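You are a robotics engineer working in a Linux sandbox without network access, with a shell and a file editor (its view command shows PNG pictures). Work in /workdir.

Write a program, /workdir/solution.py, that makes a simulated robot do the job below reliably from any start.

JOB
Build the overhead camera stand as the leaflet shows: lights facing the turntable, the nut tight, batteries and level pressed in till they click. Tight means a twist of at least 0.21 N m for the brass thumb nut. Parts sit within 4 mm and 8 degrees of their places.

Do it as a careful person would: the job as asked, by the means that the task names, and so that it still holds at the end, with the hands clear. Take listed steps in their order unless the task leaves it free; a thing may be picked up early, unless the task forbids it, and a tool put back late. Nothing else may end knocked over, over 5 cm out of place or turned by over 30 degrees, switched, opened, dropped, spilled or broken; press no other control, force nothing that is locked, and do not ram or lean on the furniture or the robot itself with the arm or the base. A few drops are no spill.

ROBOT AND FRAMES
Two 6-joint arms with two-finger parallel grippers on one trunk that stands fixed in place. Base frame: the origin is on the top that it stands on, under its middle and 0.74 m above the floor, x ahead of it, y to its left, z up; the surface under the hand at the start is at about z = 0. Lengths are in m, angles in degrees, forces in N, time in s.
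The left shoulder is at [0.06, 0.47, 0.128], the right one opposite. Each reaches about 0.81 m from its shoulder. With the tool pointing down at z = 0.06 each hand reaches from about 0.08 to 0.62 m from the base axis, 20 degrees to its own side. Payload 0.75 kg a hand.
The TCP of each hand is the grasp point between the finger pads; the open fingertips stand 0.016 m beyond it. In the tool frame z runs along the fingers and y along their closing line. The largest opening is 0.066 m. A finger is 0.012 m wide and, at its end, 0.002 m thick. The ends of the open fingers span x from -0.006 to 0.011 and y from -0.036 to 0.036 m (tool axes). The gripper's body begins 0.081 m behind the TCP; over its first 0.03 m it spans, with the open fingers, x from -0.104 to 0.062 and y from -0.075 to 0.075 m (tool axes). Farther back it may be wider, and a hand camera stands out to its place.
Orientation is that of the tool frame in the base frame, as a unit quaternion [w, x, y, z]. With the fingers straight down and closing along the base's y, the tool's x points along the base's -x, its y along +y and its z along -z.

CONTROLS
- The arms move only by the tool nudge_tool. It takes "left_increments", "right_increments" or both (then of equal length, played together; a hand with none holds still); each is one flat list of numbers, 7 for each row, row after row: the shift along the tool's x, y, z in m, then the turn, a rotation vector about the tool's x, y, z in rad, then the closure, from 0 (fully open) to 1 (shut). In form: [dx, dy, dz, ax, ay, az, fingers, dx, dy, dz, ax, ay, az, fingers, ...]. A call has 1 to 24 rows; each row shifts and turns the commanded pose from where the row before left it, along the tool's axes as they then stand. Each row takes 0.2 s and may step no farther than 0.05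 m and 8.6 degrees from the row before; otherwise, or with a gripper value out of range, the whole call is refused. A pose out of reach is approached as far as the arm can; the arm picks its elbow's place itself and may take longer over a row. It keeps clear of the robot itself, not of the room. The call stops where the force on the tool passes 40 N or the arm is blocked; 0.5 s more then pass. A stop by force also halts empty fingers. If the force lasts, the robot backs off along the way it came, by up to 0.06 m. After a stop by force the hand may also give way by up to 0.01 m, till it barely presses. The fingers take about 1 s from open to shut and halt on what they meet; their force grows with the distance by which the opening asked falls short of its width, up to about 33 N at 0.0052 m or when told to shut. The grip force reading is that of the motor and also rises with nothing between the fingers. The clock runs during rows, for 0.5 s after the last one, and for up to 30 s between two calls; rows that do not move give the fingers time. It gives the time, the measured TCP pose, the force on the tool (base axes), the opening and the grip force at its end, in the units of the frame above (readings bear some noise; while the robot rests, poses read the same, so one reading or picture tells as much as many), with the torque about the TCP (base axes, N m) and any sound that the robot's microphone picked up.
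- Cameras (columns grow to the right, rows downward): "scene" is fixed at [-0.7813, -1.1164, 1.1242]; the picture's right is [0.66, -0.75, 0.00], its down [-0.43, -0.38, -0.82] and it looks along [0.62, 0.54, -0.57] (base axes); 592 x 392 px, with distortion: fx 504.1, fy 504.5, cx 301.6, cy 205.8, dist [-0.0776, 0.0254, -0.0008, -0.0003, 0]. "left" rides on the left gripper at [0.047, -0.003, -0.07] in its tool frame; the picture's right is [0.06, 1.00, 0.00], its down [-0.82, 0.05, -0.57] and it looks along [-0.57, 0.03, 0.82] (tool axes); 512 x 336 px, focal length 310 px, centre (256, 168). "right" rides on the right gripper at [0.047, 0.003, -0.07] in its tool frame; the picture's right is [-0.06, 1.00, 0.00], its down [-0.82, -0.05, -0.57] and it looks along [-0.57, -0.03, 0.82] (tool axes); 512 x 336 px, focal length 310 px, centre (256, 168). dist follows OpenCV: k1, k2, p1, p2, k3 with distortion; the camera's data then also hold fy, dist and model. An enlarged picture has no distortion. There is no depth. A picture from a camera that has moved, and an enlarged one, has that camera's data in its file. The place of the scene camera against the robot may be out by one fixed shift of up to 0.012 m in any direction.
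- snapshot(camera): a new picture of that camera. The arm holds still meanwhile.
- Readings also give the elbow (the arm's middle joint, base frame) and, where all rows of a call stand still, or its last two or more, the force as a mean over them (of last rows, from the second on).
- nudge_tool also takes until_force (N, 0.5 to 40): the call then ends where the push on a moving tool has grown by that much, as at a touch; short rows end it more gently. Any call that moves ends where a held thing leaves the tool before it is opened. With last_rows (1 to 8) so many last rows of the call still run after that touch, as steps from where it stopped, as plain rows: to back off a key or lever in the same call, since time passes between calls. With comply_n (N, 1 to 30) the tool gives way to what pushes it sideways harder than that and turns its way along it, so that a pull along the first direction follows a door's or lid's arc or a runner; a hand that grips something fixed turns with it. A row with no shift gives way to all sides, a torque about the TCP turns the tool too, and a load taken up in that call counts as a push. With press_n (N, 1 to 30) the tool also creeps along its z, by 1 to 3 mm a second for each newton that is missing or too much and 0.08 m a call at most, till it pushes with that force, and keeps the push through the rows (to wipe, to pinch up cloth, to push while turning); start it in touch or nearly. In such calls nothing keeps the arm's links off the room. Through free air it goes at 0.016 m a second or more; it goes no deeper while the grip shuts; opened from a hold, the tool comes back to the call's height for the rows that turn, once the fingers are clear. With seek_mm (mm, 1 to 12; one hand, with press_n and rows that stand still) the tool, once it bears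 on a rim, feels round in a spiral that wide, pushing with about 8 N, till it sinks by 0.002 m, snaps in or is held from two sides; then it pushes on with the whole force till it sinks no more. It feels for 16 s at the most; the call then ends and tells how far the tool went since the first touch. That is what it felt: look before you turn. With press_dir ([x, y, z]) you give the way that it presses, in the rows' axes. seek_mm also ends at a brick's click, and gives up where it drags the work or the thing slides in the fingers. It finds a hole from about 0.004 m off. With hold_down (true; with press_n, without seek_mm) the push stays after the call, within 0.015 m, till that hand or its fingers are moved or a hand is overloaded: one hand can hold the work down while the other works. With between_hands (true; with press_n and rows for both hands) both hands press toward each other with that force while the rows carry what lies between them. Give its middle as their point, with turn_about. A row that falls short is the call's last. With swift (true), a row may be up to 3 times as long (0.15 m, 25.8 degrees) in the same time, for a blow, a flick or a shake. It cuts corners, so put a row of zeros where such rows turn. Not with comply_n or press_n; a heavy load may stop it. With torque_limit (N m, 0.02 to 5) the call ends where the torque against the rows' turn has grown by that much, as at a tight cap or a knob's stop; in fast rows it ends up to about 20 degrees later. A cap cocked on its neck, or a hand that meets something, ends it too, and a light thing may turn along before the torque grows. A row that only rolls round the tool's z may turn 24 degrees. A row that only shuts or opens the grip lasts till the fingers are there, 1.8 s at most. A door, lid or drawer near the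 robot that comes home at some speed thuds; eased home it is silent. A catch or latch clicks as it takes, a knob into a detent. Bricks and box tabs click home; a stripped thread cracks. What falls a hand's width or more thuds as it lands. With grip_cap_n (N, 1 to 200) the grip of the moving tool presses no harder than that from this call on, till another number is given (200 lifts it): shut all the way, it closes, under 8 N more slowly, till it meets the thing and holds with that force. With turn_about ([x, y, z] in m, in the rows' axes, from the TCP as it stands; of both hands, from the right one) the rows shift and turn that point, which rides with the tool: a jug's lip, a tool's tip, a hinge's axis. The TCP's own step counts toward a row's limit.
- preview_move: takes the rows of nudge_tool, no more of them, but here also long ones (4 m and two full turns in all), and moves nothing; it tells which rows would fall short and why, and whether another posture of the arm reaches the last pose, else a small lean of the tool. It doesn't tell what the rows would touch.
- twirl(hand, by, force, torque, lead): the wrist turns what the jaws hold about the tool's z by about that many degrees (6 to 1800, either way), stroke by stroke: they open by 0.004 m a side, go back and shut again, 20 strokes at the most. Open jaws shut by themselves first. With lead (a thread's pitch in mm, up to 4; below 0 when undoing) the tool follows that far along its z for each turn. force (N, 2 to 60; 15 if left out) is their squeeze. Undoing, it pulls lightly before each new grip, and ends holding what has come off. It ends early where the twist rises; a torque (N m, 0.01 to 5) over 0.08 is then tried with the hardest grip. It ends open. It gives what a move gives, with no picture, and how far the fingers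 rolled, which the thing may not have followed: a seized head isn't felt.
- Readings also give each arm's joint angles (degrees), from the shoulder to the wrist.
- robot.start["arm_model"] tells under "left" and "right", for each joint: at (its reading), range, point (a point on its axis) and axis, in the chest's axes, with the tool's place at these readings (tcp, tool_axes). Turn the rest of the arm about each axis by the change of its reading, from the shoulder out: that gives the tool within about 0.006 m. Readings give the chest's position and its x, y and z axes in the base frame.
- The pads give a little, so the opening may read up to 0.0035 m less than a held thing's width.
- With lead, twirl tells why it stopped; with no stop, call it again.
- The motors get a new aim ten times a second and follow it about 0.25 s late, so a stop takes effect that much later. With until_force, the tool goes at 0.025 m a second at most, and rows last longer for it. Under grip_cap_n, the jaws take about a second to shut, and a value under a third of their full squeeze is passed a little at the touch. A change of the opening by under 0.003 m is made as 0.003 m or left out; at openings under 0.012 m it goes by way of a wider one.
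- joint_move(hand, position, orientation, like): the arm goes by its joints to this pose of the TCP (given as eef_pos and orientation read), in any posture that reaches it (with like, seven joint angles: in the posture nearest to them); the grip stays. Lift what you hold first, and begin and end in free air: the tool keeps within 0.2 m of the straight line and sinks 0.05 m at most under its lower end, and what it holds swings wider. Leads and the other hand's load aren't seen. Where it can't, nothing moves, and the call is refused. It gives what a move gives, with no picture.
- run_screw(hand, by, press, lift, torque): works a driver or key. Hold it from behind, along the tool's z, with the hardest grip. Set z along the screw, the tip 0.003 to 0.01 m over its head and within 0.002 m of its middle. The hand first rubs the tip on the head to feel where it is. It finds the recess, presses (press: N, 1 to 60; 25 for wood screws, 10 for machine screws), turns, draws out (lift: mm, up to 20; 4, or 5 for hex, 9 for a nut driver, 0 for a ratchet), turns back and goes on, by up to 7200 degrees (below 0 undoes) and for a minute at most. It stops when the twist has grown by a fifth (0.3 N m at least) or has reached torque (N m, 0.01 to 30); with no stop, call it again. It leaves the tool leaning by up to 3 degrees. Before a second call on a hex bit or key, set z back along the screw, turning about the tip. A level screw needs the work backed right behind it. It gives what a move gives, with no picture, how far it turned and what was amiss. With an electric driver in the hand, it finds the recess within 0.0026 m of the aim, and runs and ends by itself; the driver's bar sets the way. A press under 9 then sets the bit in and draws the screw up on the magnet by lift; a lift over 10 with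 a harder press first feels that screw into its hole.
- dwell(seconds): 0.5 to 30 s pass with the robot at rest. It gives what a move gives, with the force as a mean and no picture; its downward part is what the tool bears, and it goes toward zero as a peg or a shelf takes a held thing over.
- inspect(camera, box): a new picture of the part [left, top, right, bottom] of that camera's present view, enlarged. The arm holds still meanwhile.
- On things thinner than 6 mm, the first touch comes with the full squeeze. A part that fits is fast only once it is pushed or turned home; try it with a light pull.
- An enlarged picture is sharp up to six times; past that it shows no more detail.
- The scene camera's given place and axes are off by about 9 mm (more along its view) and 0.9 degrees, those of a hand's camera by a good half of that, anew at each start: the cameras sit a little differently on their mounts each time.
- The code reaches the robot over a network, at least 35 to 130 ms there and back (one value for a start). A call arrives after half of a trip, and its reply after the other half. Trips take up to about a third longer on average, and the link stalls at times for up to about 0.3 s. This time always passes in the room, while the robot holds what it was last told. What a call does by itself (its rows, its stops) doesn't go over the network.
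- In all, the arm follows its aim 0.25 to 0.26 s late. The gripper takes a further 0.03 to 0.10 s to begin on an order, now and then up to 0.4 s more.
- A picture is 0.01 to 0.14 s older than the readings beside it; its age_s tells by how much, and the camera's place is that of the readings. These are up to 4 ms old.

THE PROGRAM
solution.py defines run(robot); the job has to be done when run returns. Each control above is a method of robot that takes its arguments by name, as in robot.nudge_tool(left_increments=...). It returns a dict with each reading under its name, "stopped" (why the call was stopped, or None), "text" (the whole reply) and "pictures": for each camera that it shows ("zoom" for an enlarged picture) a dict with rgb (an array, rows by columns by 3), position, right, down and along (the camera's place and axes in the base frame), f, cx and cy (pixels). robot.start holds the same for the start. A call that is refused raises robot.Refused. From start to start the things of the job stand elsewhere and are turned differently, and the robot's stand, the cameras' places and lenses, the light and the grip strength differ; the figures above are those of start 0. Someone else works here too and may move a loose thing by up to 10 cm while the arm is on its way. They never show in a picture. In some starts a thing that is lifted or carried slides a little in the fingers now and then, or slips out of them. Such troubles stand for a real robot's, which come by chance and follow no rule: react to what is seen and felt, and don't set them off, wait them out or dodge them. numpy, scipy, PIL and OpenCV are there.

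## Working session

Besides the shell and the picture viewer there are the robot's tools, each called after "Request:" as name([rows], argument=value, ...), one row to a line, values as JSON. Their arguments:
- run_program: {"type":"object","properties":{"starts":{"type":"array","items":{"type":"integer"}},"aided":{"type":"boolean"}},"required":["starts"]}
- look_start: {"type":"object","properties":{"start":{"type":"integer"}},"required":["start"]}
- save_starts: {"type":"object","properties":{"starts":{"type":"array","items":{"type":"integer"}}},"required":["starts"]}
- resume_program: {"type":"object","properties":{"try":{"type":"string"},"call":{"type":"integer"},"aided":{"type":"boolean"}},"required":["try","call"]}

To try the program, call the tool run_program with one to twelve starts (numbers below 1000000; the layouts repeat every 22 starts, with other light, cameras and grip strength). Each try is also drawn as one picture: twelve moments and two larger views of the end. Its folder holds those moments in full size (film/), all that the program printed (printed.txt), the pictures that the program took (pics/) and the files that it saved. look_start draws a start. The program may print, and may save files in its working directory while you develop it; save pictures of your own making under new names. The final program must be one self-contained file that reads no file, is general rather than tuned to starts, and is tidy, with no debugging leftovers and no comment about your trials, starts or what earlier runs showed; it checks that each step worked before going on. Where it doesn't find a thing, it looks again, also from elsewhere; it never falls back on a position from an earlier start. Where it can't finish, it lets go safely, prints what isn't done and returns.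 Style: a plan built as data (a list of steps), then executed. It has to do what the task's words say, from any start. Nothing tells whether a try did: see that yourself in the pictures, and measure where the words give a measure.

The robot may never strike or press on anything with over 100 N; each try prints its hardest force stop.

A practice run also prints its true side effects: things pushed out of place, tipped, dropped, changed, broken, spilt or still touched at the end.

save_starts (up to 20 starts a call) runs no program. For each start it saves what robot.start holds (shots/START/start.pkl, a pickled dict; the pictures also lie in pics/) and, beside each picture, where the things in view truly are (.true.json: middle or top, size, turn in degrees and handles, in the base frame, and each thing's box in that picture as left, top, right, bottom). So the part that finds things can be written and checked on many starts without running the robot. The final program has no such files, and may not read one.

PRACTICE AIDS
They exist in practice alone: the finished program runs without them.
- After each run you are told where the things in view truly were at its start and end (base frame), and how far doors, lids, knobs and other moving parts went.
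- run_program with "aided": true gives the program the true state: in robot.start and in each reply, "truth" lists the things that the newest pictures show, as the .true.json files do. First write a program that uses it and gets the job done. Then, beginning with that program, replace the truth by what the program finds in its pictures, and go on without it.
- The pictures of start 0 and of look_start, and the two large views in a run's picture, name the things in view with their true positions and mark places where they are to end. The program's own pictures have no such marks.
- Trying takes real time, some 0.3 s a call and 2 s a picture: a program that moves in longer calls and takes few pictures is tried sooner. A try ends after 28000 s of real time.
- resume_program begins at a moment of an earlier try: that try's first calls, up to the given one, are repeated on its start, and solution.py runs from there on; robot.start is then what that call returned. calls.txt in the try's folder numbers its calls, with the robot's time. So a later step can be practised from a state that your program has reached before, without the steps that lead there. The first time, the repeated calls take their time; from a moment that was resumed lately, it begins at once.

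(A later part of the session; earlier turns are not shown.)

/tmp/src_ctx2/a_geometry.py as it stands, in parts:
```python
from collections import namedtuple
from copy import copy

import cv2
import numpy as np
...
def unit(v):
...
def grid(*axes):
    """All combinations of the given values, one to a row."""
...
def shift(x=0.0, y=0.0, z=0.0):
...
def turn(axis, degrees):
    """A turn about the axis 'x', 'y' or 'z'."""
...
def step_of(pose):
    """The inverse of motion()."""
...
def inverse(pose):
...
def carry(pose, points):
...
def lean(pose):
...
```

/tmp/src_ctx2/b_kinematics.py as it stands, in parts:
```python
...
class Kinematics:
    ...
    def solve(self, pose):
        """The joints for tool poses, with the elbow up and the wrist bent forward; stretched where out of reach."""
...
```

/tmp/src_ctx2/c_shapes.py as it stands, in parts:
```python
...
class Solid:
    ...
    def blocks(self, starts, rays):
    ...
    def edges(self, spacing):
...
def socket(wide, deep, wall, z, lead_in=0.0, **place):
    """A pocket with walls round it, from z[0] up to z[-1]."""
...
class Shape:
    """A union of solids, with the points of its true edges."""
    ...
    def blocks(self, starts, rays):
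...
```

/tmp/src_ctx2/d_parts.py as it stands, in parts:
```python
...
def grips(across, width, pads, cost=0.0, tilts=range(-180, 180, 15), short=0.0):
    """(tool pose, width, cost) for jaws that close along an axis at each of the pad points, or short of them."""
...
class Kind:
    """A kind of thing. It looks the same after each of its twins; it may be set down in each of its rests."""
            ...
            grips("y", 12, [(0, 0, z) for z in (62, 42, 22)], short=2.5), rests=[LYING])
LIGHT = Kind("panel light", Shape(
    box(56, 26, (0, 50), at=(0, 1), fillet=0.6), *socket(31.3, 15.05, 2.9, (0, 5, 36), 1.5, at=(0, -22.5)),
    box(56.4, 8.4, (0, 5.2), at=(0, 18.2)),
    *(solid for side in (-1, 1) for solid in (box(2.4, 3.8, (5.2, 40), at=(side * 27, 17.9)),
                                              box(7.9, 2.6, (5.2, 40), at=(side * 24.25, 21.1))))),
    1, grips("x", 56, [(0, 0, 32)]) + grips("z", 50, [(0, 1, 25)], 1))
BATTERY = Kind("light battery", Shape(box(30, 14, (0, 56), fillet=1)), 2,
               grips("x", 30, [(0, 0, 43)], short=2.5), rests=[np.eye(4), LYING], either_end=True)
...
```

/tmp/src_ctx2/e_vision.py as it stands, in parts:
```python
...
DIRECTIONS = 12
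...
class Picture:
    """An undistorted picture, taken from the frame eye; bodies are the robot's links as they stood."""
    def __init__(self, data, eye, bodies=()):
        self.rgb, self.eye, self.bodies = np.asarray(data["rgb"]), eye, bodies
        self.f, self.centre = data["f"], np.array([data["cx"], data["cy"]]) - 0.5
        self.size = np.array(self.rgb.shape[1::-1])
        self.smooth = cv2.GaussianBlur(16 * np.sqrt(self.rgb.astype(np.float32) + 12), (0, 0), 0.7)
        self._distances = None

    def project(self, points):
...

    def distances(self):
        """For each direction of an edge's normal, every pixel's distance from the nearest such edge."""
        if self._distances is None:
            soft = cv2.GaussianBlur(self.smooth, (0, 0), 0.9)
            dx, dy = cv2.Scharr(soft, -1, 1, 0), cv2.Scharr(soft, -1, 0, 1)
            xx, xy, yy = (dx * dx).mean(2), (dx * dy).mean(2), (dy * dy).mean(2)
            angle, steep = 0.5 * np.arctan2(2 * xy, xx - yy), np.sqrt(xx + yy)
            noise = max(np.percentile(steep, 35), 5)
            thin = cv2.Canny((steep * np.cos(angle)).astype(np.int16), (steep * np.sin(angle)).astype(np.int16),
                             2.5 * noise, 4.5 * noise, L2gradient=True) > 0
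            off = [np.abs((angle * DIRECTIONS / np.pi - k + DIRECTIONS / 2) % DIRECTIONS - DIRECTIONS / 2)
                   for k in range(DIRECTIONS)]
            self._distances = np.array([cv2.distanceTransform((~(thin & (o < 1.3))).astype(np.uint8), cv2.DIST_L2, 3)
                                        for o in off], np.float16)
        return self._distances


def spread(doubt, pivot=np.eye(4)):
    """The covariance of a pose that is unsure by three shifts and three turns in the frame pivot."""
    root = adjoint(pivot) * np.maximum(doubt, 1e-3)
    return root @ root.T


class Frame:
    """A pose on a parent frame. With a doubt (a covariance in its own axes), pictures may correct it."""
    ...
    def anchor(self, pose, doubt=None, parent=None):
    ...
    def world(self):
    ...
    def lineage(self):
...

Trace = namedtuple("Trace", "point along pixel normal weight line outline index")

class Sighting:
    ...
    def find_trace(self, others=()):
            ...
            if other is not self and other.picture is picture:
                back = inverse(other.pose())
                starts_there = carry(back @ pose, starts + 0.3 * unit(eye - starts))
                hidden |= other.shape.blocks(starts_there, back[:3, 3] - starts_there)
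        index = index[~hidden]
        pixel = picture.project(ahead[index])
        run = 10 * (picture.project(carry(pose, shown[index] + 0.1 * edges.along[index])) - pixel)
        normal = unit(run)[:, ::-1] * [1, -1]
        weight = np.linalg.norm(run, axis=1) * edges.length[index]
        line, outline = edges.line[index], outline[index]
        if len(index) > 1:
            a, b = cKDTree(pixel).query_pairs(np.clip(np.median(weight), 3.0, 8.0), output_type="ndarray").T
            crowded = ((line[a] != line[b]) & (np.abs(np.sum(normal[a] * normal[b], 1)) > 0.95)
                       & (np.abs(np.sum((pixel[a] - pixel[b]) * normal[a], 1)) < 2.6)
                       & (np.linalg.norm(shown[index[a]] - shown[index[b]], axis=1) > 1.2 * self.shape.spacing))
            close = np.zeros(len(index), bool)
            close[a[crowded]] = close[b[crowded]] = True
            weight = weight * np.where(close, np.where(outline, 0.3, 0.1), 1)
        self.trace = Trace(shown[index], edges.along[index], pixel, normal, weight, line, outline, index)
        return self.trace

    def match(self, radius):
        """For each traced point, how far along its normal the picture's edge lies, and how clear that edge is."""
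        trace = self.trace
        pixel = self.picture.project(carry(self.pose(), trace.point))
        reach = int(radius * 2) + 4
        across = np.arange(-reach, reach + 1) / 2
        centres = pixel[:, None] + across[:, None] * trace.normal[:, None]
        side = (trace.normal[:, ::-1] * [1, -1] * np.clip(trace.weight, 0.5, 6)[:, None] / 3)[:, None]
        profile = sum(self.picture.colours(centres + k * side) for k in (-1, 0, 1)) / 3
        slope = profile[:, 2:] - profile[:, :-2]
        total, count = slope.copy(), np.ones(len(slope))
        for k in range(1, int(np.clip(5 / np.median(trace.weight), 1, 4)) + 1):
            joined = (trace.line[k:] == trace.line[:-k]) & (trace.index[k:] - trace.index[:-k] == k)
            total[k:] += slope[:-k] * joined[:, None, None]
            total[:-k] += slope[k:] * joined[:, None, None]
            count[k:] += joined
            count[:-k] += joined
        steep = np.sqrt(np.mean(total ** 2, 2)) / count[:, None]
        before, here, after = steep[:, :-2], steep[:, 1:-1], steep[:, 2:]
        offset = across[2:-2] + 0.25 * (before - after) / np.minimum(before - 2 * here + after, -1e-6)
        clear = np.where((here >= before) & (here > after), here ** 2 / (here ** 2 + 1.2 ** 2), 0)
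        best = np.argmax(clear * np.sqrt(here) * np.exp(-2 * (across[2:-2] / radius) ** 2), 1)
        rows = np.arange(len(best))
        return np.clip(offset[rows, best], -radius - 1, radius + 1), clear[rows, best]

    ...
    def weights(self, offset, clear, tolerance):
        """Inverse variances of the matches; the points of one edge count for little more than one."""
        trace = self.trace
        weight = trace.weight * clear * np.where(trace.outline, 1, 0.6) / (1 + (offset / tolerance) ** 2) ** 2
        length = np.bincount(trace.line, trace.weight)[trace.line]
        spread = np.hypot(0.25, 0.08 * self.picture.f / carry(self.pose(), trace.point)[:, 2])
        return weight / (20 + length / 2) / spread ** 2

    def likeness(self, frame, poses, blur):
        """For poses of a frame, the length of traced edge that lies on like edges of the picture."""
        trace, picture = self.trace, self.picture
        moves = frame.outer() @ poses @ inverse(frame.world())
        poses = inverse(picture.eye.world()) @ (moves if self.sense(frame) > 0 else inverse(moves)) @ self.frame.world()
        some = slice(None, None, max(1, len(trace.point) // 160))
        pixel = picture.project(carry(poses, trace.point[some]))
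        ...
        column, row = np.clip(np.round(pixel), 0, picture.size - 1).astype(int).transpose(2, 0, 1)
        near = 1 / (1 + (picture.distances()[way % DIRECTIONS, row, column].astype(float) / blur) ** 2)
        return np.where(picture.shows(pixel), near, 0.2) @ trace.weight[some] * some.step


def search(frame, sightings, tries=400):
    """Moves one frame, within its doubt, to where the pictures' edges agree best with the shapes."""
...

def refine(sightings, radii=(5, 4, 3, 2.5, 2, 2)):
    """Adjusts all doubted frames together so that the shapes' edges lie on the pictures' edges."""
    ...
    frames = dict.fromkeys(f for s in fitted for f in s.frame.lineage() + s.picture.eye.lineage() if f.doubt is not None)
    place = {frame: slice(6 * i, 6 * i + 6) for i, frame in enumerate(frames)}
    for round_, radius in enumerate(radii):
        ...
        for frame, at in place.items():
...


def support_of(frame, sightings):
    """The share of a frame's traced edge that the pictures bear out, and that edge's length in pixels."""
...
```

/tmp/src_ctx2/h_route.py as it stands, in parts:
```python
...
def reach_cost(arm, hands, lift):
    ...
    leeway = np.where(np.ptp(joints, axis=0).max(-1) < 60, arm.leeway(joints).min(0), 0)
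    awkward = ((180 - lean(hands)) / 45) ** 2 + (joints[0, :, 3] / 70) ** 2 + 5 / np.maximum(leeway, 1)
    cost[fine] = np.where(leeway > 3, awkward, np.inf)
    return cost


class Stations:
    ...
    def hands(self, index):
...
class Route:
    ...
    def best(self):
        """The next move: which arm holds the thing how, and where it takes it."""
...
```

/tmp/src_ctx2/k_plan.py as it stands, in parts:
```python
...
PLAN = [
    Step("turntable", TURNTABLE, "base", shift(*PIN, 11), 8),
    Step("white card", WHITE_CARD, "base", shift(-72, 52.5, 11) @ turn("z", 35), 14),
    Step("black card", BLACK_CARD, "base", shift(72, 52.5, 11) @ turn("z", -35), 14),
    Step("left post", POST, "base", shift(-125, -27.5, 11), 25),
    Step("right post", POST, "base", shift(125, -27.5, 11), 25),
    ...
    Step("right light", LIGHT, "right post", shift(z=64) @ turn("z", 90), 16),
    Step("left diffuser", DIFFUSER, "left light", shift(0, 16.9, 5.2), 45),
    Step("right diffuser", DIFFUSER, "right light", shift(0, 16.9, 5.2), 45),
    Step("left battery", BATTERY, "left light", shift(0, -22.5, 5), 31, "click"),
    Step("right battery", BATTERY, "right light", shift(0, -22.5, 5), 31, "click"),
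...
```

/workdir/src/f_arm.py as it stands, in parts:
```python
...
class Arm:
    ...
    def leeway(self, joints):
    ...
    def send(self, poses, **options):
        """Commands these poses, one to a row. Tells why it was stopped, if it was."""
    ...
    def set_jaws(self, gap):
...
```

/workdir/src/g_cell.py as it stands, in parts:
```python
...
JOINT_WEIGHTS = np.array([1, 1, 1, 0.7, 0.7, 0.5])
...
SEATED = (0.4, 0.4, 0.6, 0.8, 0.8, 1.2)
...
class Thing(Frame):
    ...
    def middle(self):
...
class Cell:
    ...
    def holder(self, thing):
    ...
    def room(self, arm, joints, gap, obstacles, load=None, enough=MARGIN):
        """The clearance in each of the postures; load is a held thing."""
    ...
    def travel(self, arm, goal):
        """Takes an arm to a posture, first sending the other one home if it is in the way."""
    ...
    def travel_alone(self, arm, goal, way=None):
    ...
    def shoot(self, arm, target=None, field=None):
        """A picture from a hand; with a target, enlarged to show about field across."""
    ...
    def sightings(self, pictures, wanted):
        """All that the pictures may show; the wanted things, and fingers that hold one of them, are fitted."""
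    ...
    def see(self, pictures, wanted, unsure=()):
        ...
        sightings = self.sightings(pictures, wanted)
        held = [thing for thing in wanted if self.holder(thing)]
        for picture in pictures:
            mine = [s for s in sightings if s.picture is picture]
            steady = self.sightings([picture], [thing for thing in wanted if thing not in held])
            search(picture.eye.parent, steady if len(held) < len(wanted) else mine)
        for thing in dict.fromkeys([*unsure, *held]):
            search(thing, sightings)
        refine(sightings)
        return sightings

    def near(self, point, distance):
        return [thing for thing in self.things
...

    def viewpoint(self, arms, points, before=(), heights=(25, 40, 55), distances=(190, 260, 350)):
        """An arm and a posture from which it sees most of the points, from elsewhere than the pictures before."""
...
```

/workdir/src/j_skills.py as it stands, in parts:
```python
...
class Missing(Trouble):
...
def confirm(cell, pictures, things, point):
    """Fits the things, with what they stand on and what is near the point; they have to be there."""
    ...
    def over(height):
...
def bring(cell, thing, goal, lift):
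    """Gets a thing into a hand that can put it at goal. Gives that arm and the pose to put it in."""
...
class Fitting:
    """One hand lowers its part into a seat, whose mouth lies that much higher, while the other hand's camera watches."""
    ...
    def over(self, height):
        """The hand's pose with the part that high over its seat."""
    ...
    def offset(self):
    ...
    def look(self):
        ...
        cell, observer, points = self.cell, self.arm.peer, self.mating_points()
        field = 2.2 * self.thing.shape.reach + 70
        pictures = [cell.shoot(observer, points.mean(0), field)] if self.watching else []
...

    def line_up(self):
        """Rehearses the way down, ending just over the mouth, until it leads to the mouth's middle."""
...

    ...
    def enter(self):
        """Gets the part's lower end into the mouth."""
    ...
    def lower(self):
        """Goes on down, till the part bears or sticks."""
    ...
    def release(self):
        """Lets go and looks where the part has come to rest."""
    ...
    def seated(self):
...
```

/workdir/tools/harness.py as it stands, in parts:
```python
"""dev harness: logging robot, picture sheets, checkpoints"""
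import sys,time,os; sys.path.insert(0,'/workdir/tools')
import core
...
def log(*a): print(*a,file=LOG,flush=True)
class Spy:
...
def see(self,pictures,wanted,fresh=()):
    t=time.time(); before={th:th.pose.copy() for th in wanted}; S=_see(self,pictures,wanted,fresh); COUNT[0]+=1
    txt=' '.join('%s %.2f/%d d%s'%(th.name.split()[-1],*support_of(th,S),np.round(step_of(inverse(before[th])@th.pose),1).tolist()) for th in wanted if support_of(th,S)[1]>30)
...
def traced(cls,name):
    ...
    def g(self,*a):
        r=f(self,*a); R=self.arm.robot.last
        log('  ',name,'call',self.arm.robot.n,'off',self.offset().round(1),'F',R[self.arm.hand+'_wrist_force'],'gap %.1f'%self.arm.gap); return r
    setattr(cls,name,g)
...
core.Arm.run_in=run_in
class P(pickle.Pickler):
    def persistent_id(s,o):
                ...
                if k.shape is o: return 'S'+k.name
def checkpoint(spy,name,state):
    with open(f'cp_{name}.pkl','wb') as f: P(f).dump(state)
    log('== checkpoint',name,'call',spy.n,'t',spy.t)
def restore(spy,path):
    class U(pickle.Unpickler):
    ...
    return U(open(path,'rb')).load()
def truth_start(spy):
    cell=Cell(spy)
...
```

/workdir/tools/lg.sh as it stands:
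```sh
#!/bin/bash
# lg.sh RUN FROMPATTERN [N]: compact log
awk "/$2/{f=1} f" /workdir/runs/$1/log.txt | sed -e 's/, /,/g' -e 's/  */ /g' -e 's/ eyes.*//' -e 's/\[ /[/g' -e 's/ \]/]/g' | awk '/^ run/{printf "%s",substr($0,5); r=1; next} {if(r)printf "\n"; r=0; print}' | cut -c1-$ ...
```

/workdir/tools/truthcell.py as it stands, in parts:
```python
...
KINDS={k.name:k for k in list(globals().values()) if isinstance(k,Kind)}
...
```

```bash
cd /workdir; python - <<'EOF'
p='/workdir/src/e_vision.py'; s=open(p).read()
s=s.replace('''        self.smooth = cv2.GaussianBlur(16 * np.sqrt(self.rgb.astype(np.float32) + 12), (0, 0), 0.7)
        self._distances = None
''','''
    @cached_property
    def smooth(self):
        return cv2.GaussianBlur(16 * np.sqrt(self.rgb.astype(np.float32) + 12), (0, 0), 0.7)
''')
old=s[s.index('    def distances(self):'):s.index('def spread(')]
new='''    @cached_property
    def distances(self):
        """For each direction of an edge's normal, every pixel's distance from the nearest such edge."""
        soft = cv2.GaussianBlur(self.smooth, (0, 0), 0.9)
        dx, dy = cv2.Scharr(soft, -1, 1, 0), cv2.Scharr(soft, -1, 0, 1)
        xx, xy, yy = (dx * dx).mean(2), (dx * dy).mean(2), (dy * dy).mean(2)
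        angle, steep = 0.5 * np.arctan2(2 * xy, xx - yy), np.sqrt(xx + yy)
        noise = max(np.percentile(steep, 35), 5)
        thin = cv2.Canny((steep * np.cos(angle)).astype(np.int16), (steep * np.sin(angle)).astype(np.int16),
                         2.5 * noise, 4.5 * noise, L2gradient=True) > 0
        off = [np.abs((angle * DIRECTIONS / np.pi - k + DIRECTIONS / 2) % DIRECTIONS - DIRECTIONS / 2)
               for k in range(DIRECTIONS)]
        return np.array([cv2.distanceTransform((~(thin & (o < 1.3))).astype(np.uint8), cv2.DIST_L2, 3) for o in off],
                        np.float16)


'''
s=s.replace(old,new).replace('picture.distances()[','picture.distances[')
s=s.replace('''            weight = weight * np.where(close, np.where(outline, 0.3, 0.1), 1)
''','''            weight = weight * np.where(close, np.where(outline, 0.5, 0.2), 1)
        weight = weight * np.where(outline, 1, 0.4)
''')
s=s.replace("weight = trace.weight * clear * np.where(trace.outline, 1, 0.6) / (1 + (offset / tolerance) ** 2) ** 2",
"weight = trace.weight * clear * np.where(trace.outline, 1, 1.5 / tolerance) / (1 + (offset / tolerance) ** 2) ** 2")
s=s.replace('''Trace = namedtuple("Trace", "point along pixel normal weight line outline index")''','''Trace = namedtuple("Trace", "point pixel normal length weight line outline index")''')
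s=s.replace('''        weight = np.linalg.norm(run, axis=1) * edges.length[index]
''','''        weight = length = np.linalg.norm(run, axis=1) * edges.length[index]
''')
s=s.replace("Trace(shown[index], edges.along[index], pixel, normal, weight, line, outline, index)","Trace(shown[index], pixel, normal, length, weight, line, outline, index)")
s=s.replace("np.clip(trace.weight, 0.5, 6)","np.clip(trace.length, 0.5, 6)").replace("5 / np.median(trace.weight)","5 / np.median(trace.length)")
s=s.replace("length = np.bincount(trace.line, trace.weight)[trace.line]","length = np.bincount(trace.line, trace.length)[trace.line]")
old=s[s.index('def refine('):s.index('    place = {frame')]
new='''def doubted_frames(sightings):
    return list(dict.fromkeys(frame for s in sightings if s.fitted
                              for frame in s.frame.lineage() + s.picture.eye.lineage() if frame.doubt is not None))


def refine(sightings, radii=(5, 4, 3, 2.5, 2, 2)):
    """Adjusts all doubted frames together so that the shapes' edges lie on the pictures' edges."""
    fitted, frames = [s for s in sightings if s.fitted], doubted_frames(sightings)
'''
s=s.replace(old,new)
s=s.replace('''def support_of(''','''def fit(sightings, orders):
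    """Searches frames in each of the orders, refines each outcome and keeps the one that the pictures bear out best."""
    frames, outcomes = doubted_frames(sightings), []
    start = [frame.pose for frame in frames]
    for order in orders:
        for frame, pose in zip(frames, start):
            frame.pose = pose
        for frame, some in order:
            search(frame, some)
        refine(sightings, (5, 4, 3, 2.5, 2, 2) if order else (10, 8, 6, 5, 4, 3, 2.5, 2))
        steps = [step_of(inverse(frame.expected) @ frame.pose) for frame in frames]
        surprise = sum(step @ np.linalg.solve(frame.doubt, step) for frame, step in zip(frames, steps))
        score = sum((s.support - 0.3) * s.seen for s in sightings) - 3 * surprise
        outcomes.append((score, [frame.pose for frame in frames]))
    for frame, pose in zip(frames, max(outcomes, key=lambda outcome: outcome[0])[1]):
        frame.pose = pose
    refine(sightings, (2, 2))


def support_of(''')
open(p,'w').write(s)

p='/workdir/src/a_geometry.py'; s=open(p).read()
s=s.replace("from copy import copy\n","from copy import copy\nfrom functools import cached_property\n")
open(p,'w').write(s)

p='/workdir/src/g_cell.py'; s=open(p).read()
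old=s[s.index('        held = [thing for thing in wanted if self.holder(thing)]'):s.index('    def near(')]
new='''        held = [thing for thing in wanted if self.holder(thing)]
        steady = [thing for thing in wanted if thing not in held]
        eyes = [(picture.eye.parent, [s for s in sightings if s.picture is picture]) for picture in pictures]
        by_steady = [(picture.eye.parent, self.sightings([picture], steady)) for picture in pictures]
        in_hand = [(thing, some) for hand, some in eyes for thing in held if thing.parent is hand]
        things = [(thing, sightings) for thing in dict.fromkeys([*unsure, *held])]
        fit(sightings, [[], in_hand + eyes + things, by_steady + things if held else things + eyes])
        return sightings

'''
s=s.replace(old,new)
old=s[s.index('    def viewpoint('):]
new='''    def viewpoints(self, arm, points, before=(), heights=(25, 40, 55), distances=(190, 260, 350)):
        """(worth, arm, posture) for the best views of the points, from elsewhere than the pictures before."""
        target = points.mean(0)
        around, height, distance = grid(np.arange(0, 360, 15), heights, distances).T
        eyes = shift(*target) @ turn("z", around) @ turn("y", -90 - height) @ shift(z=-distance)
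        aslant = np.ones(len(eyes))
        for picture in before:
            aslant *= np.linalg.norm(np.cross(eyes[:, :3, 2], unit(target - picture.eye.world()[:3, 3])), axis=1)
        cameras = eyes[:, None] @ turn("z", np.arange(0, 360, 30)) @ turn("x", -14)
        joints = arm.kinematics.solve(cameras @ inverse(arm.mount))
        effort = np.linalg.norm((joints - arm.joints()) * JOINT_WEIGHTS, axis=-1)
        effort[arm.leeway(joints) < 6] = np.inf
        eye, roll = np.repeat(np.arange(len(eyes)), 3), np.argsort(effort, 1)[:, :3].ravel()
        eye, roll = (index[np.isfinite(effort[eye, roll])] for index in (eye, roll))
        obstacles = self.obstacles(arm)
        roomy = self.room(arm, joints[eye, roll], WIDEST, obstacles, enough=35) > 34
        eye, roll = eye[roomy], roll[roomy]
        if not len(eye):
            return []
        rays = eyes[eye, None, :3, 3] - points
        starts = points + 2.5 * unit(rays)
        hidden = np.zeros(len(eye) * len(points), bool)
        for shape, pose in obstacles[1:]:
            back = inverse(pose)
            hidden |= shape.blocks(carry(back, starts.reshape(-1, 3)), rays.reshape(-1, 3) @ back[:3, :3].T)
        shown = 1 - hidden.reshape(len(eye), -1).mean(1)
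        worth = shown / max(shown.max(), 0.01) * aslant[eye] - effort[eye, roll] / 900 - distance[eye] / 2500
        return [(worth[k], arm, joints[eye[k], roll[k]]) for k in np.argsort(-worth)[[0, 1, 3, 6, 10, 20][:len(eye) // 4]]]

    def observe(self, arms, points, before=(), field=200, **limits):
        """A picture of the points from a fresh viewpoint, or None if the arms can get to none."""
        choices = [choice for arm in arms for choice in self.viewpoints(arm, points, before, **limits)]
        for _, arm, joints in sorted(choices, key=lambda choice: -choice[0]):
            if arm.gap < WIDEST - 3:
                arm.set_jaws(WIDEST)
            way = self.way(arm, joints)
            if way is not None:
                self.travel_alone(arm, joints, way)
                return self.shoot(arm, points.mean(0), field)
        return None
'''
s=s.replace(old,new)
open(p,'w').write(s)

p='/workdir/src/j_skills.py'; s=open(p).read()
old=s[s.index('        field = 2.2 * self.thing.shape.reach + 70'):s.index('    def line_up(')]
new='''        field = 1.5 * self.thing.shape.reach + 140
        pictures = [cell.shoot(observer, points.mean(0), field)] if self.watching else []
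        for _ in range(2 - len(pictures)):
            pictures += filter(None, [cell.observe([observer], points, pictures, field)])
        self.watching = bool(pictures)
        confirm(cell, pictures + [cell.shoot(self.arm)], [self.thing, self.seat.parent], points.mean(0))

'''
s=s.replace(old,new)
open(p,'w').write(s)

p='/workdir/tools/harness.py'; s=open(p).read()
s=s.replace("    t=time.time(); before=","    with open(f'see{COUNT[0]+1:03d}.pkl','wb') as f: P(f).dump((self,pictures,wanted,fresh))\n    t=time.time(); before=")
open(p,'w').write(s)
p='/workdir/tools/truthcell.py'; s=open(p).read()
s+='''
Picture.__getstate__=lambda s:{k:v for k,v in s.__dict__.items() if k not in('smooth','distances')}
SHAPES={'S'+k.name:k.shape for k in KINDS.values()}; SHAPES.update({'K'+k.name:k for k in KINDS.values()})
SHAPES.update(HAND=HAND,LOWER=LOWER_ARM,TOP=TOP_ARM,FOOT=FOOT,MAST=MAST,F1=FINGERS[1],F2=FINGERS[-1]); IDS={id(v):k for k,v in SHAPES.items()}
class P(pickle.Pickler):
    def persistent_id(s,o): return 'robot' if type(o).__name__=='Spy' else IDS.get(id(o))
def restore(spy,path):
    class U(pickle.Unpickler):
        def persistent_load(s,i): return spy if i=='robot' else SHAPES[i]
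    return U(open(path,'rb')).load()
'''
open(p,'w').write(s)
p='/workdir/tools/harness.py'; s=open(p).read()
s=s[:s.index('class P(pickle')]+s[s.index('def checkpoint'):s.index('def restore')]+s[s.index('def truth_start'):]
open(p,'w').write(s)
EOF
cat > solution.py <<'EOF'
import sys; sys.path.insert(0,'/workdir/tools')
from harness import *
import traceback
def run(robot):
    spy=Spy(robot); cell=truth_start(spy); done={'base':cell.base}
    checkpoint(spy,'cal',(cell,done))
    try:
      for step in PLAN[3:9]+PLAN[11:13]:
        log('##',step.title,spy.t)
        goal=done[step.on].world()@step.seat
        th=min([t for t in cell.things if t.kind is step.kind and not t.built],key=lambda t:np.linalg.norm(t.middle()-goal[:3,3]))
        arm,pose=core.bring(cell,th,goal,step.mouth+30)
        seat=Frame(inverse(done[step.on].world())@pose,parent=done[step.on])
        f=Fitting(cell,arm,seat,step.mouth)
        cell.travel(arm,arm.kinematics.solve(f.over(step.mouth+30)))
        f.enter(); f.lower(); f.release(); log('  SEATED',f.seated())
        if not f.seated(): break
        th.anchor(seat.pose,spread(SEATED),done[step.on]); th.built=True; done[step.title]=th
        checkpoint(spy,step.title.replace(' ','_'),(cell,done))
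    except Exception: log(traceback.format_exc())
EOF
OMP_NUM_THREADS=1 python -c "
import sys; sys.path.insert(0,'tools'); import truthcell"
```

```text
(no output)
```

Request:
run_program(starts=[0,3], aided=true)

```text
start 0: the program ran to its end; ended at 288 s after 153 calls; force stops 0; side effects: none; picture: runs/013_start0/film.png
truly, at the start (base frame, m): stand base middle [0.309, -0.063, 0.031], turned -88.0 degrees; turntable middle [0.075, -0.29, 0.014], turned 117.0 degrees; camera column middle [0.255, 0.37, 0.1], turned -93.0 degrees; camera arm middle [0.369, 0.149, 0.009], turned 93.0 degrees; small camera middle [0.487, -0.317, 0.025], turned 124.0 degrees; light post middle [0.2, 0.373, 0.046], turned -93.0 degrees; panel light middle [0.41, 0.428, 0.025], turned -120.0 degrees; daylight diffuser middle [0.278, -0.425, 0.038], turned -66.0 degrees; light post middle [0.309, 0.367, 0.046], turned -93.0 degrees; panel light middle [0.316, 0.243, 0.025], turned -170.0 degrees; daylight diffuser middle [0.318, -0.407, 0.038], turned -66.0 degrees; white bounce card middle [0.358, -0.388, 0.049], turned -66.0 degrees; black bounce card middle [0.398, -0.37, 0.049], turned -66.0 degrees; brass thumb nut middle [0.461, 0.026, 0.008], turned 109.0 degrees; light battery middle [0.041, 0.144, 0.007], turned 117.0 degrees; post block middle [0.255, 0.37, 0.015], turned -3.0 degrees
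truly, at the end (base frame, m): stand base middle [0.309, -0.063, 0.031], turned -88.0 degrees; turntable middle [0.075, -0.29, 0.014], turned 117.0 degrees; camera column middle [0.254, 0.37, 0.1], turned -93.0 degrees; camera arm middle [0.371, 0.148, 0.009], turned 92.0 degrees; small camera middle [0.487, -0.317, 0.025], turned 124.0 degrees; light post middle [0.287, -0.189, 0.051], turned 90.0 degrees; panel light middle [0.41, 0.428, 0.025], turned -120.0 degrees; daylight diffuser middle [0.278, -0.425, 0.038], turned -66.0 degrees; light post middle [0.276, 0.06, 0.051], turned 91.0 degrees; panel light middle [0.368, 0.193, 0.036], turned 137.0 degrees; daylight diffuser middle [0.318, -0.407, 0.038], turned -66.0 degrees; white bounce card middle [0.358, -0.388, 0.049], turned -66.0 degrees; black bounce card middle [0.398, -0.37, 0.049], turned -66.0 degrees; brass thumb nut middle [0.461, 0.026, 0.008], turned 109.0 degrees; bubble level middle [0.391, -0.266, 0.008], turned -7.0 degrees; light battery middle [0.041, 0.144, 0.007], turned 117.0 degrees

start 3: the program ran to its end; ended at 484 s after 231 calls; force stops 0; side effects: rig light0 is still touched; picture: runs/013_start3/film.png
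truly, at the start (base frame, m): stand base middle [0.258, -0.057, 0.031], turned 19.0 degrees; turntable middle [0.179, -0.339, 0.014], turned -14.0 degrees; camera column middle [0.278, 0.339, 0.1], turned -95.0 degrees; camera arm middle [0.338, 0.17, 0.009], turned -86.0 degrees; small camera middle [0.311, -0.509, 0.025], turned 61.0 degrees; light post middle [0.223, 0.344, 0.046], turned -95.0 degrees; panel light middle [0.354, 0.427, 0.025], turned -85.0 degrees; daylight diffuser middle [0.308, -0.404, 0.038], turned -92.0 degrees; light post middle [0.332, 0.334, 0.046], turned -95.0 degrees; panel light middle [0.573, 0.234, 0.025], turned 0.0 degrees; daylight diffuser middle [0.352, -0.406, 0.038], turned -92.0 degrees; white bounce card middle [0.396, -0.407, 0.049], turned -92.0 degrees; black bounce card middle [0.439, -0.409, 0.049], turned -92.0 degrees; brass thumb nut middle [0.349, -0.288, 0.008], turned 166.0 degrees; bubble level middle [0.533, -0.307, 0.008], turned 126.0 degrees; light battery middle [0.473, 0.142, 0.007], turned -178.0 degrees
truly, at the end (base frame, m): stand base middle [0.258, -0.057, 0.031], turned 19.0 degrees; turntable middle [0.179, -0.339, 0.014], turned -14.0 degrees; camera column middle [0.278, 0.339, 0.1], turned -95.0 degrees; camera arm middle [0.338, 0.17, 0.009], turned -86.0 degrees; small camera middle [0.311, -0.509, 0.025], turned 61.0 degrees; light post middle [0.148, -0.124, 0.051], turned -161.0 degrees; panel light middle [0.384, -0.039, 0.125], turned 19.0 degrees; daylight diffuser middle [0.308, -0.404, 0.038], turned -92.0 degrees; light post middle [0.385, -0.043, 0.051], turned 19.0 degrees; panel light middle [0.151, -0.13, 0.1], turned -160.0 degrees; daylight diffuser middle [0.352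, -0.406, 0.038], turned -92.0 degrees; white bounce card middle [0.396, -0.407, 0.049], turned -92.0 degrees; black bounce card middle [0.439, -0.409, 0.049], turned -92.0 degrees; bubble level middle [0.533, -0.307, 0.008], turned 126.0 degrees; light battery middle [0.091, 0.24, 0.007], turned 58.0 degrees; camera stand leaflet middle [0.62, -0.066, 0.133], turned -90.0 degrees
```

```bash
cd /workdir; sed -i 's/| cut -c1-${4:-210}/| grep -v -E "^ (settle|enter|release|line_up)|File|~~|^ +(r=f|self\\.|f\\.)" | cut -c1-${4:-210}/' tools/lg.sh; tools/lg.sh 013_start0 "## right post" 140 ; echo; tools/lg.sh 013_start3 "## left light" 140
```

```text
## right post 178.3
 take light post left to seat tilt 45 pad [-0. -2. 64.] call 101
 see 6 0.9s post 0.85/342 d[0.1,0.1,-0.1,-0.0,-0.3,0.2] column 0.83/359 d[0.7,0.4,-0.0,-1.1,0.2,-0.4] block 0.88/951 d[-1.7,0.2,0.0,0.2,-0.1,-0.1]
 [0.7 -1.4 0.1] [1.2 -0.8 0.8] [0.9 -0.4 0.6]
 see 7 0.8s post 0.75/245 d[-0.2,0.1,-0.1,0.0,0.3,-0.5] column 0.87/339 d[-0.2,0.1,0.0,0.8,0.1,-0.5] block 0.88/524 d[-0.1,0.2,0.0,-0.0,-0.2,0.4]
 [0.7 -0.5 1.4]
 took gap 10.8
 [-4.7 1.5 -7.8] [-0.1 -0.3 -0.4]
 see 8 2.0s base 0.81/2805 d[0.4,-0.3,-0.0,-0.0,0.0,-0.1] post 0.82/1336 d[-1.4,-0.3,1.4,-0.1,0.3,1.1]
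 look call 121 off [-1.6 1.1 31.8 -0.8 0.4 1.6] F [-1.1,1.7,0.4] gap 10.8
 [-0.2 -0.4 1.5] [0.7 -0.2 -0.] [-1.1 -0.7 -0.6] [-0.5 0.5 -1.6] [-0.5 -0.3 -1.5]
 [0. -0.8 3.7]
 wiggle call 128 off [0.2 0.8 19.5 -0.1 0.3 0.] F [1.2,-5.2,0.5] gap 10.8
 see 9 2.0s base 0.86/2619 d[0.1,0.2,0.0,-0.0,-0.0,0.1] post 0.83/1034 d[0.3,-0.4,0.2,-0.4,-0.2,0.7]
 look call 132 off [0.1 0.2 19.5 -0.3 -0.1 0.6] F [1.7,-4.6,-0.3] gap 10.8
 lower call 135 off [-0. 0.2 0.1 -0.1 0.1 0.] F [0.7,1.7,5.2] gap 10.8
 see 10 1.6s base 0.93/3215 d[-0.3,0.3,0.0,0.0,-0.0,-0.0] post 0.89/911 d[0.2,0.2,-0.4,0.2,0.0,-1.8]
 look call 142 off [0.2 0.2 -0.3 0.2 0. -1.8] F [2.3,-6.1,-0.7] gap 22.8
 SEATED True
== checkpoint right_post call 142 t 264.8
## left light 264.8
 take panel light left to seat tilt 0 pad [0. 0. 32.] call 142
 see 11 0.4s light 0.85/1078 d[-4.3,-0.3,0.0,-0.0,-0.0,0.1]
 [3.9 0.3 0.9] [-0.4 -0.9 0.6]
 see 12 0.4s light 0.79/1153 d[-0.1,-0.2,-0.0,-0.0,-0.0,0.2]
 [-0.3 -1.3 0.4]
 took gap 55.199999999999996
 ! 153 nudge_tool stopped in row 6 (left hand): the held thing left the tool; the commanded pose is now the measured one left joints allow a turn about the tool's z of: [110.0,-230.0]|stopped in row 6 (left han
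Traceback (most recent call last):
core.Trouble: the left arm was stopped (stopped in row 6 (left hand): the held thing left the tool; the commanded pose is now the measured one)


## left light 333.7
 take panel light left to table tilt 0 pad [0. 0. 32.] call 160
 see 13 0.3s light 0.81/710 d[-4.8,-2.3,-0.1,-0.1,-0.0,0.6]
 [-2.1 -2.4 -4.1] [-1.3 0.1 -3.4] [1.4 1. 3.3] [-1.8 0.2 -2.8]
 see 14 0.4s light 0.86/1088 d[-0.0,0.0,-0.0,-0.1,-0.0,-0.2]
 [1.7 -0.8 8.3] [-2.4 0.5 -4.1] [-0.4 0.4 -1.6]
 took gap 55.0
 see 15 0.7s base 0.73/685 d[-0.2,-0.1,-0.0,0.0,-0.0,0.0] light 0.83/1476 d[-0.0,1.0,0.3,0.8,-0.1,-0.1]
 [1. -2.4 3.4] [-0. 1. 0.9]
 [0.1 0.2 0.7]
 see 16 0.3s light 0.86/795 d[-0.0,0.1,-0.1,-0.0,-0.0,0.3]
 take panel light right to seat tilt 0 pad [0. 0. 32.] call 185
 see 17 0.4s light 0.87/1188 d[0.9,-1.1,-0.1,-0.1,0.1,0.4]
 [0.2 -0.5 -0.9]
 see 18 0.4s light 0.89/1138 d[-0.1,0.4,-0.0,-0.0,-0.0,-0.3]
 [1.5 -0.1 0.5]
 took gap 55.0
 [0.7 -1.1 0.6]
 see 19 2.3s base 0.91/1491 d[-0.3,0.4,-0.0,-0.0,-0.0,0.0] post 0.84/546 d[-0.2,0.1,-0.1,0.2,-0.1,0.5] light 0.81/3485 d[-0.1,0.5,0.6,-0.1,-0.2,0.0]
 look call 201 off [0.4 -1.8 24.5 -0.1 -0.1 -0.8] F [-0.3,-0.2,1.7] gap 55.0
 [0.4 0.1 0.6]
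 [0.3 0. -0.5]
 see 20 2.3s base 0.91/1474 d[0.1,-0.4,-0.0,0.0,0.0,0.0] post 0.91/339 d[0.2,-0.1,0.1,-0.1,0.5,0.4] light 0.78/3490 d[0.1,0.0,0.3,0.2,-0.1,-0.2]
 look call 207 off [0.7 -1.2 9.3 0.4 0.3 -0.5] F [-1.1,0.0,0.4] gap 55.0
 lower call 209 off [1.9 -0.5 1.4 0.3 -0.2 -0.] F [0.9,1.6,10.5] gap 55.0
 see 21 2.1s base 0.92/1671 d[0.0,0.5,0.0,-0.0,0.0,-0.0] post 0.85/176 d[0.2,0.2,0.0,-0.3,-0.9,-0.5] light 0.78/3172 d[0.2,-1.3,-0.0,-0.2,0.4,0.5]
 look call 215 off [0.2 -1.3 0.7 -0.2 0.4 0.5] F [-0.2,-0.3,-1.3] gap 65.9
 SEATED True
== checkpoint left_light call 215 t 450.0
## right light 450.0
 take panel light left to seat tilt 15 pad [0. 0. 32.] call 215
 see 22 0.4s light 0.86/1090 d[1.8,-5.0,-0.1,0.0,-0.0,0.4]
 [0.6 -0.2 1.1]
 see 23 0.4s light 0.86/1196 d[0.2,0.3,-0.0,-0.1,-0.0,-0.2]
 [0.8 -0.9 1.6]
 took gap 55.0
 [0.1 1.3 -11.] [0.9 0.1 -0.1]
 see 24 2.5s light 0.74/3711 d[-0.5,2.0,-2.5,3.6,-0.5,0.3] post 0.87/525 d[-0.1,0.2,0.3,-0.2,-1.0,-1.6] base 0.86/2351 d[0.7,0.1,-0.0,0.0,0.0,-0.0]
 look call 231 off [-0.3 0.8 24.9 4.7 -0.2 1.8] F [3.2,-5.2,0.2] gap 55.0
Traceback (most recent call last):
core.Trouble: the left arm can't reach there
```

View /workdir/runs/013_start0/film.png

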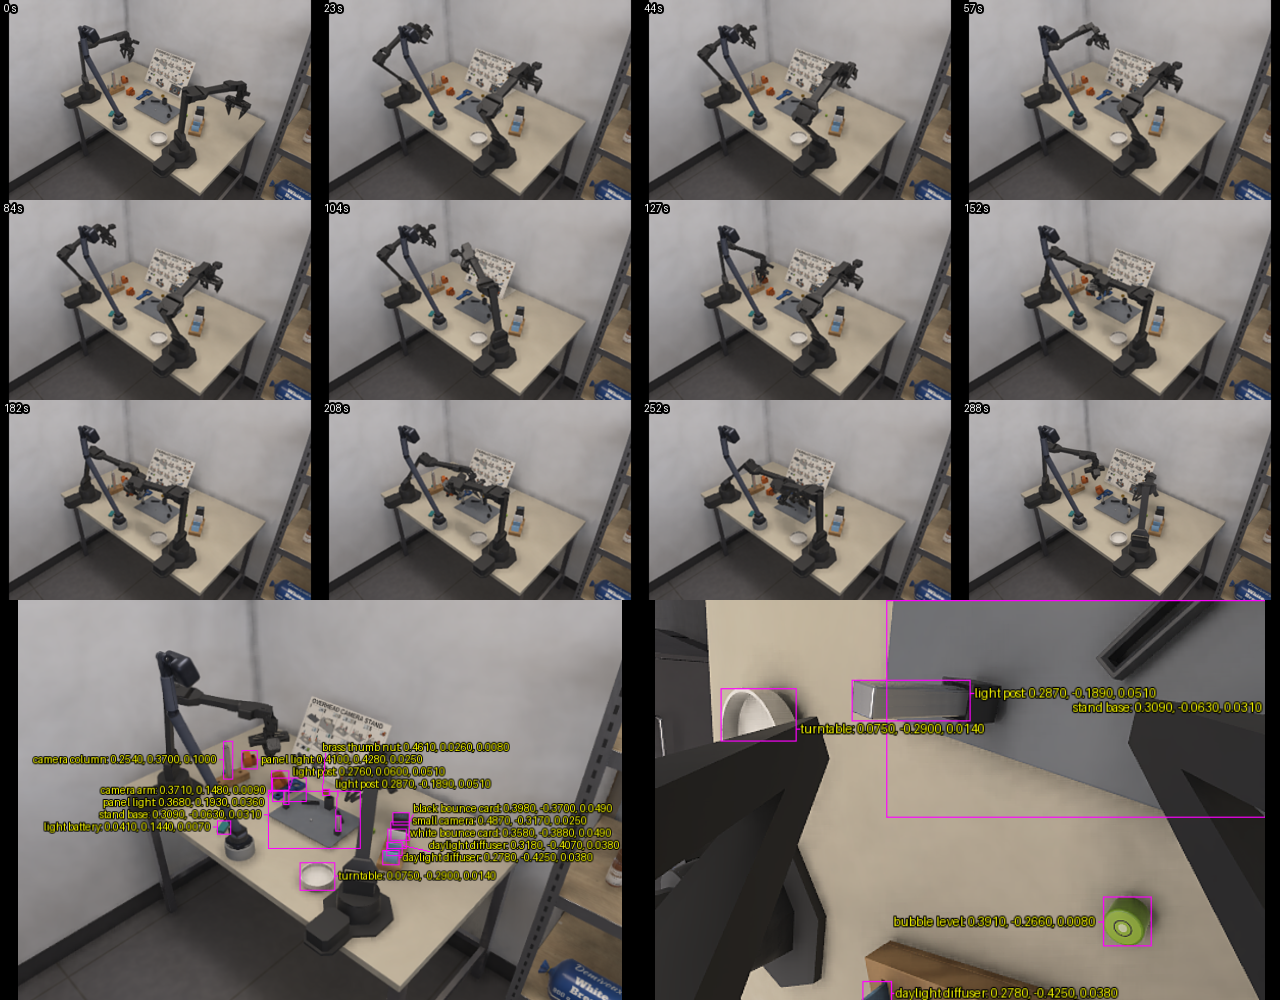

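```bash
cd /workdir
python - <<'EOF'
p='/workdir/src/d_parts.py'; s=open(p).read()
old=s[s.index('LIGHT = Kind('):s.index('BATTERY = Kind(')]
new='''LIGHT = Kind("panel light", Shape(
    box(56, 26, (0, 50), fillet=0.6), *socket(31.3, 15.05, 2.9, (0, 5, 36), 1.5, at=(0, -23.5)),
    box(56.4, 8.4, (0, 5.2), at=(0, 17.2)),
    *(solid for side in (-1, 1) for solid in (box(2.4, 3.8, (5.2, 40), at=(side * 27, 16.9)),
                                              box(7.9, 2.6, (5.2, 40), at=(side * 24.25, 20.1))))),
    1, grips("x", 56, [(0, -1, 28)]) + grips("z", 50, [(0, 0, 25)], 1))
'''
s=s.replace(old,new)
open(p,'w').write(s)
p='/workdir/src/k_plan.py'; s=open(p).read()
s=s.replace('16.9, 5.2','15.9, 5.2').replace('-22.5, 5','-23.5, 5')
open(p,'w').write(s)
p='/workdir/src/h_route.py'; s=open(p).read()
s=s.replace('''    awkward = ((180 - lean(hands)) / 45) ** 2 + (joints[0, :, 3] / 70) ** 2 + 5 / np.maximum(leeway, 1)
    cost[fine] = np.where(leeway > 3, awkward, np.inf)''','''    stretch = np.maximum(np.linalg.norm(hands[:, :2, 3] - arm.kinematics.shoulder[:2], axis=1) - 500, 0)
    awkward = ((180 - lean(hands)) / 45) ** 2 + (joints[0, :, 3] / 70) ** 2 + (stretch / 130) ** 2
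    cost[fine] = np.where(leeway > 3, awkward + 12 / np.maximum(leeway, 1), np.inf)''')
open(p,'w').write(s)
EOF
cat > solution.py <<'EOF'
import sys; sys.path.insert(0,'/workdir/tools')
from harness import *
import traceback
def extra(r): return '|'.join(l for l in r['text'].split('\n') if not any(l.startswith(p) for p in('left_','right_','chest')))[:500]
def run(robot):
    spy=Spy(robot); cell=truth_start(spy); done={'base':cell.base}
    checkpoint(spy,'cal',(cell,done))
    try:
      for step in [PLAN[i] for i in (3,5,7,9,11,12,13)]:
        log('##',step.title,spy.t)
        goal=done[step.on].world()@step.seat
        th=min([t for t in cell.things if t.kind is step.kind and not t.built],key=lambda t:np.linalg.norm(t.middle()-goal[:3,3]))
        arm,pose=core.bring(cell,th,goal,step.mouth+30)
        seat=Frame(inverse(done[step.on].world())@pose,parent=done[step.on])
        f=Fitting(cell,arm,seat,step.mouth)
        cell.travel(arm,arm.kinematics.solve(f.over(step.mouth+30)))
        if step.finish=='tighten':
            f.line_up(); checkpoint(spy,'nut_over',(cell,done,f)); break
        f.enter(); f.lower()
        if step.finish=='click':
            checkpoint(spy,'battery_low',(cell,done,f))
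            for force in (10,18,26):
                n=arm.clicks; arm.send([arm.aim]*12,press_n=force,press_dir=(-arm.frame.pose[2,:3]).tolist())
                log('  press',force,f.offset(),spy.last[arm.hand+'_wrist_force'],extra(spy.last))
                if arm.clicks>n: break
            for _ in range(2): arm.send([arm.aim]*3); log('  still',f.offset(),spy.last[arm.hand+'_wrist_force'])
        f.release(); log('  SEATED',f.seated())
        if not f.seated(): break
        th.anchor(step.seat,spread(SEATED),done[step.on]); th.built=True; done[step.title]=th
        checkpoint(spy,step.title.replace(' ','_'),(cell,done))
    except Exception: log(traceback.format_exc())
EOF
```

```text
(no output)
```

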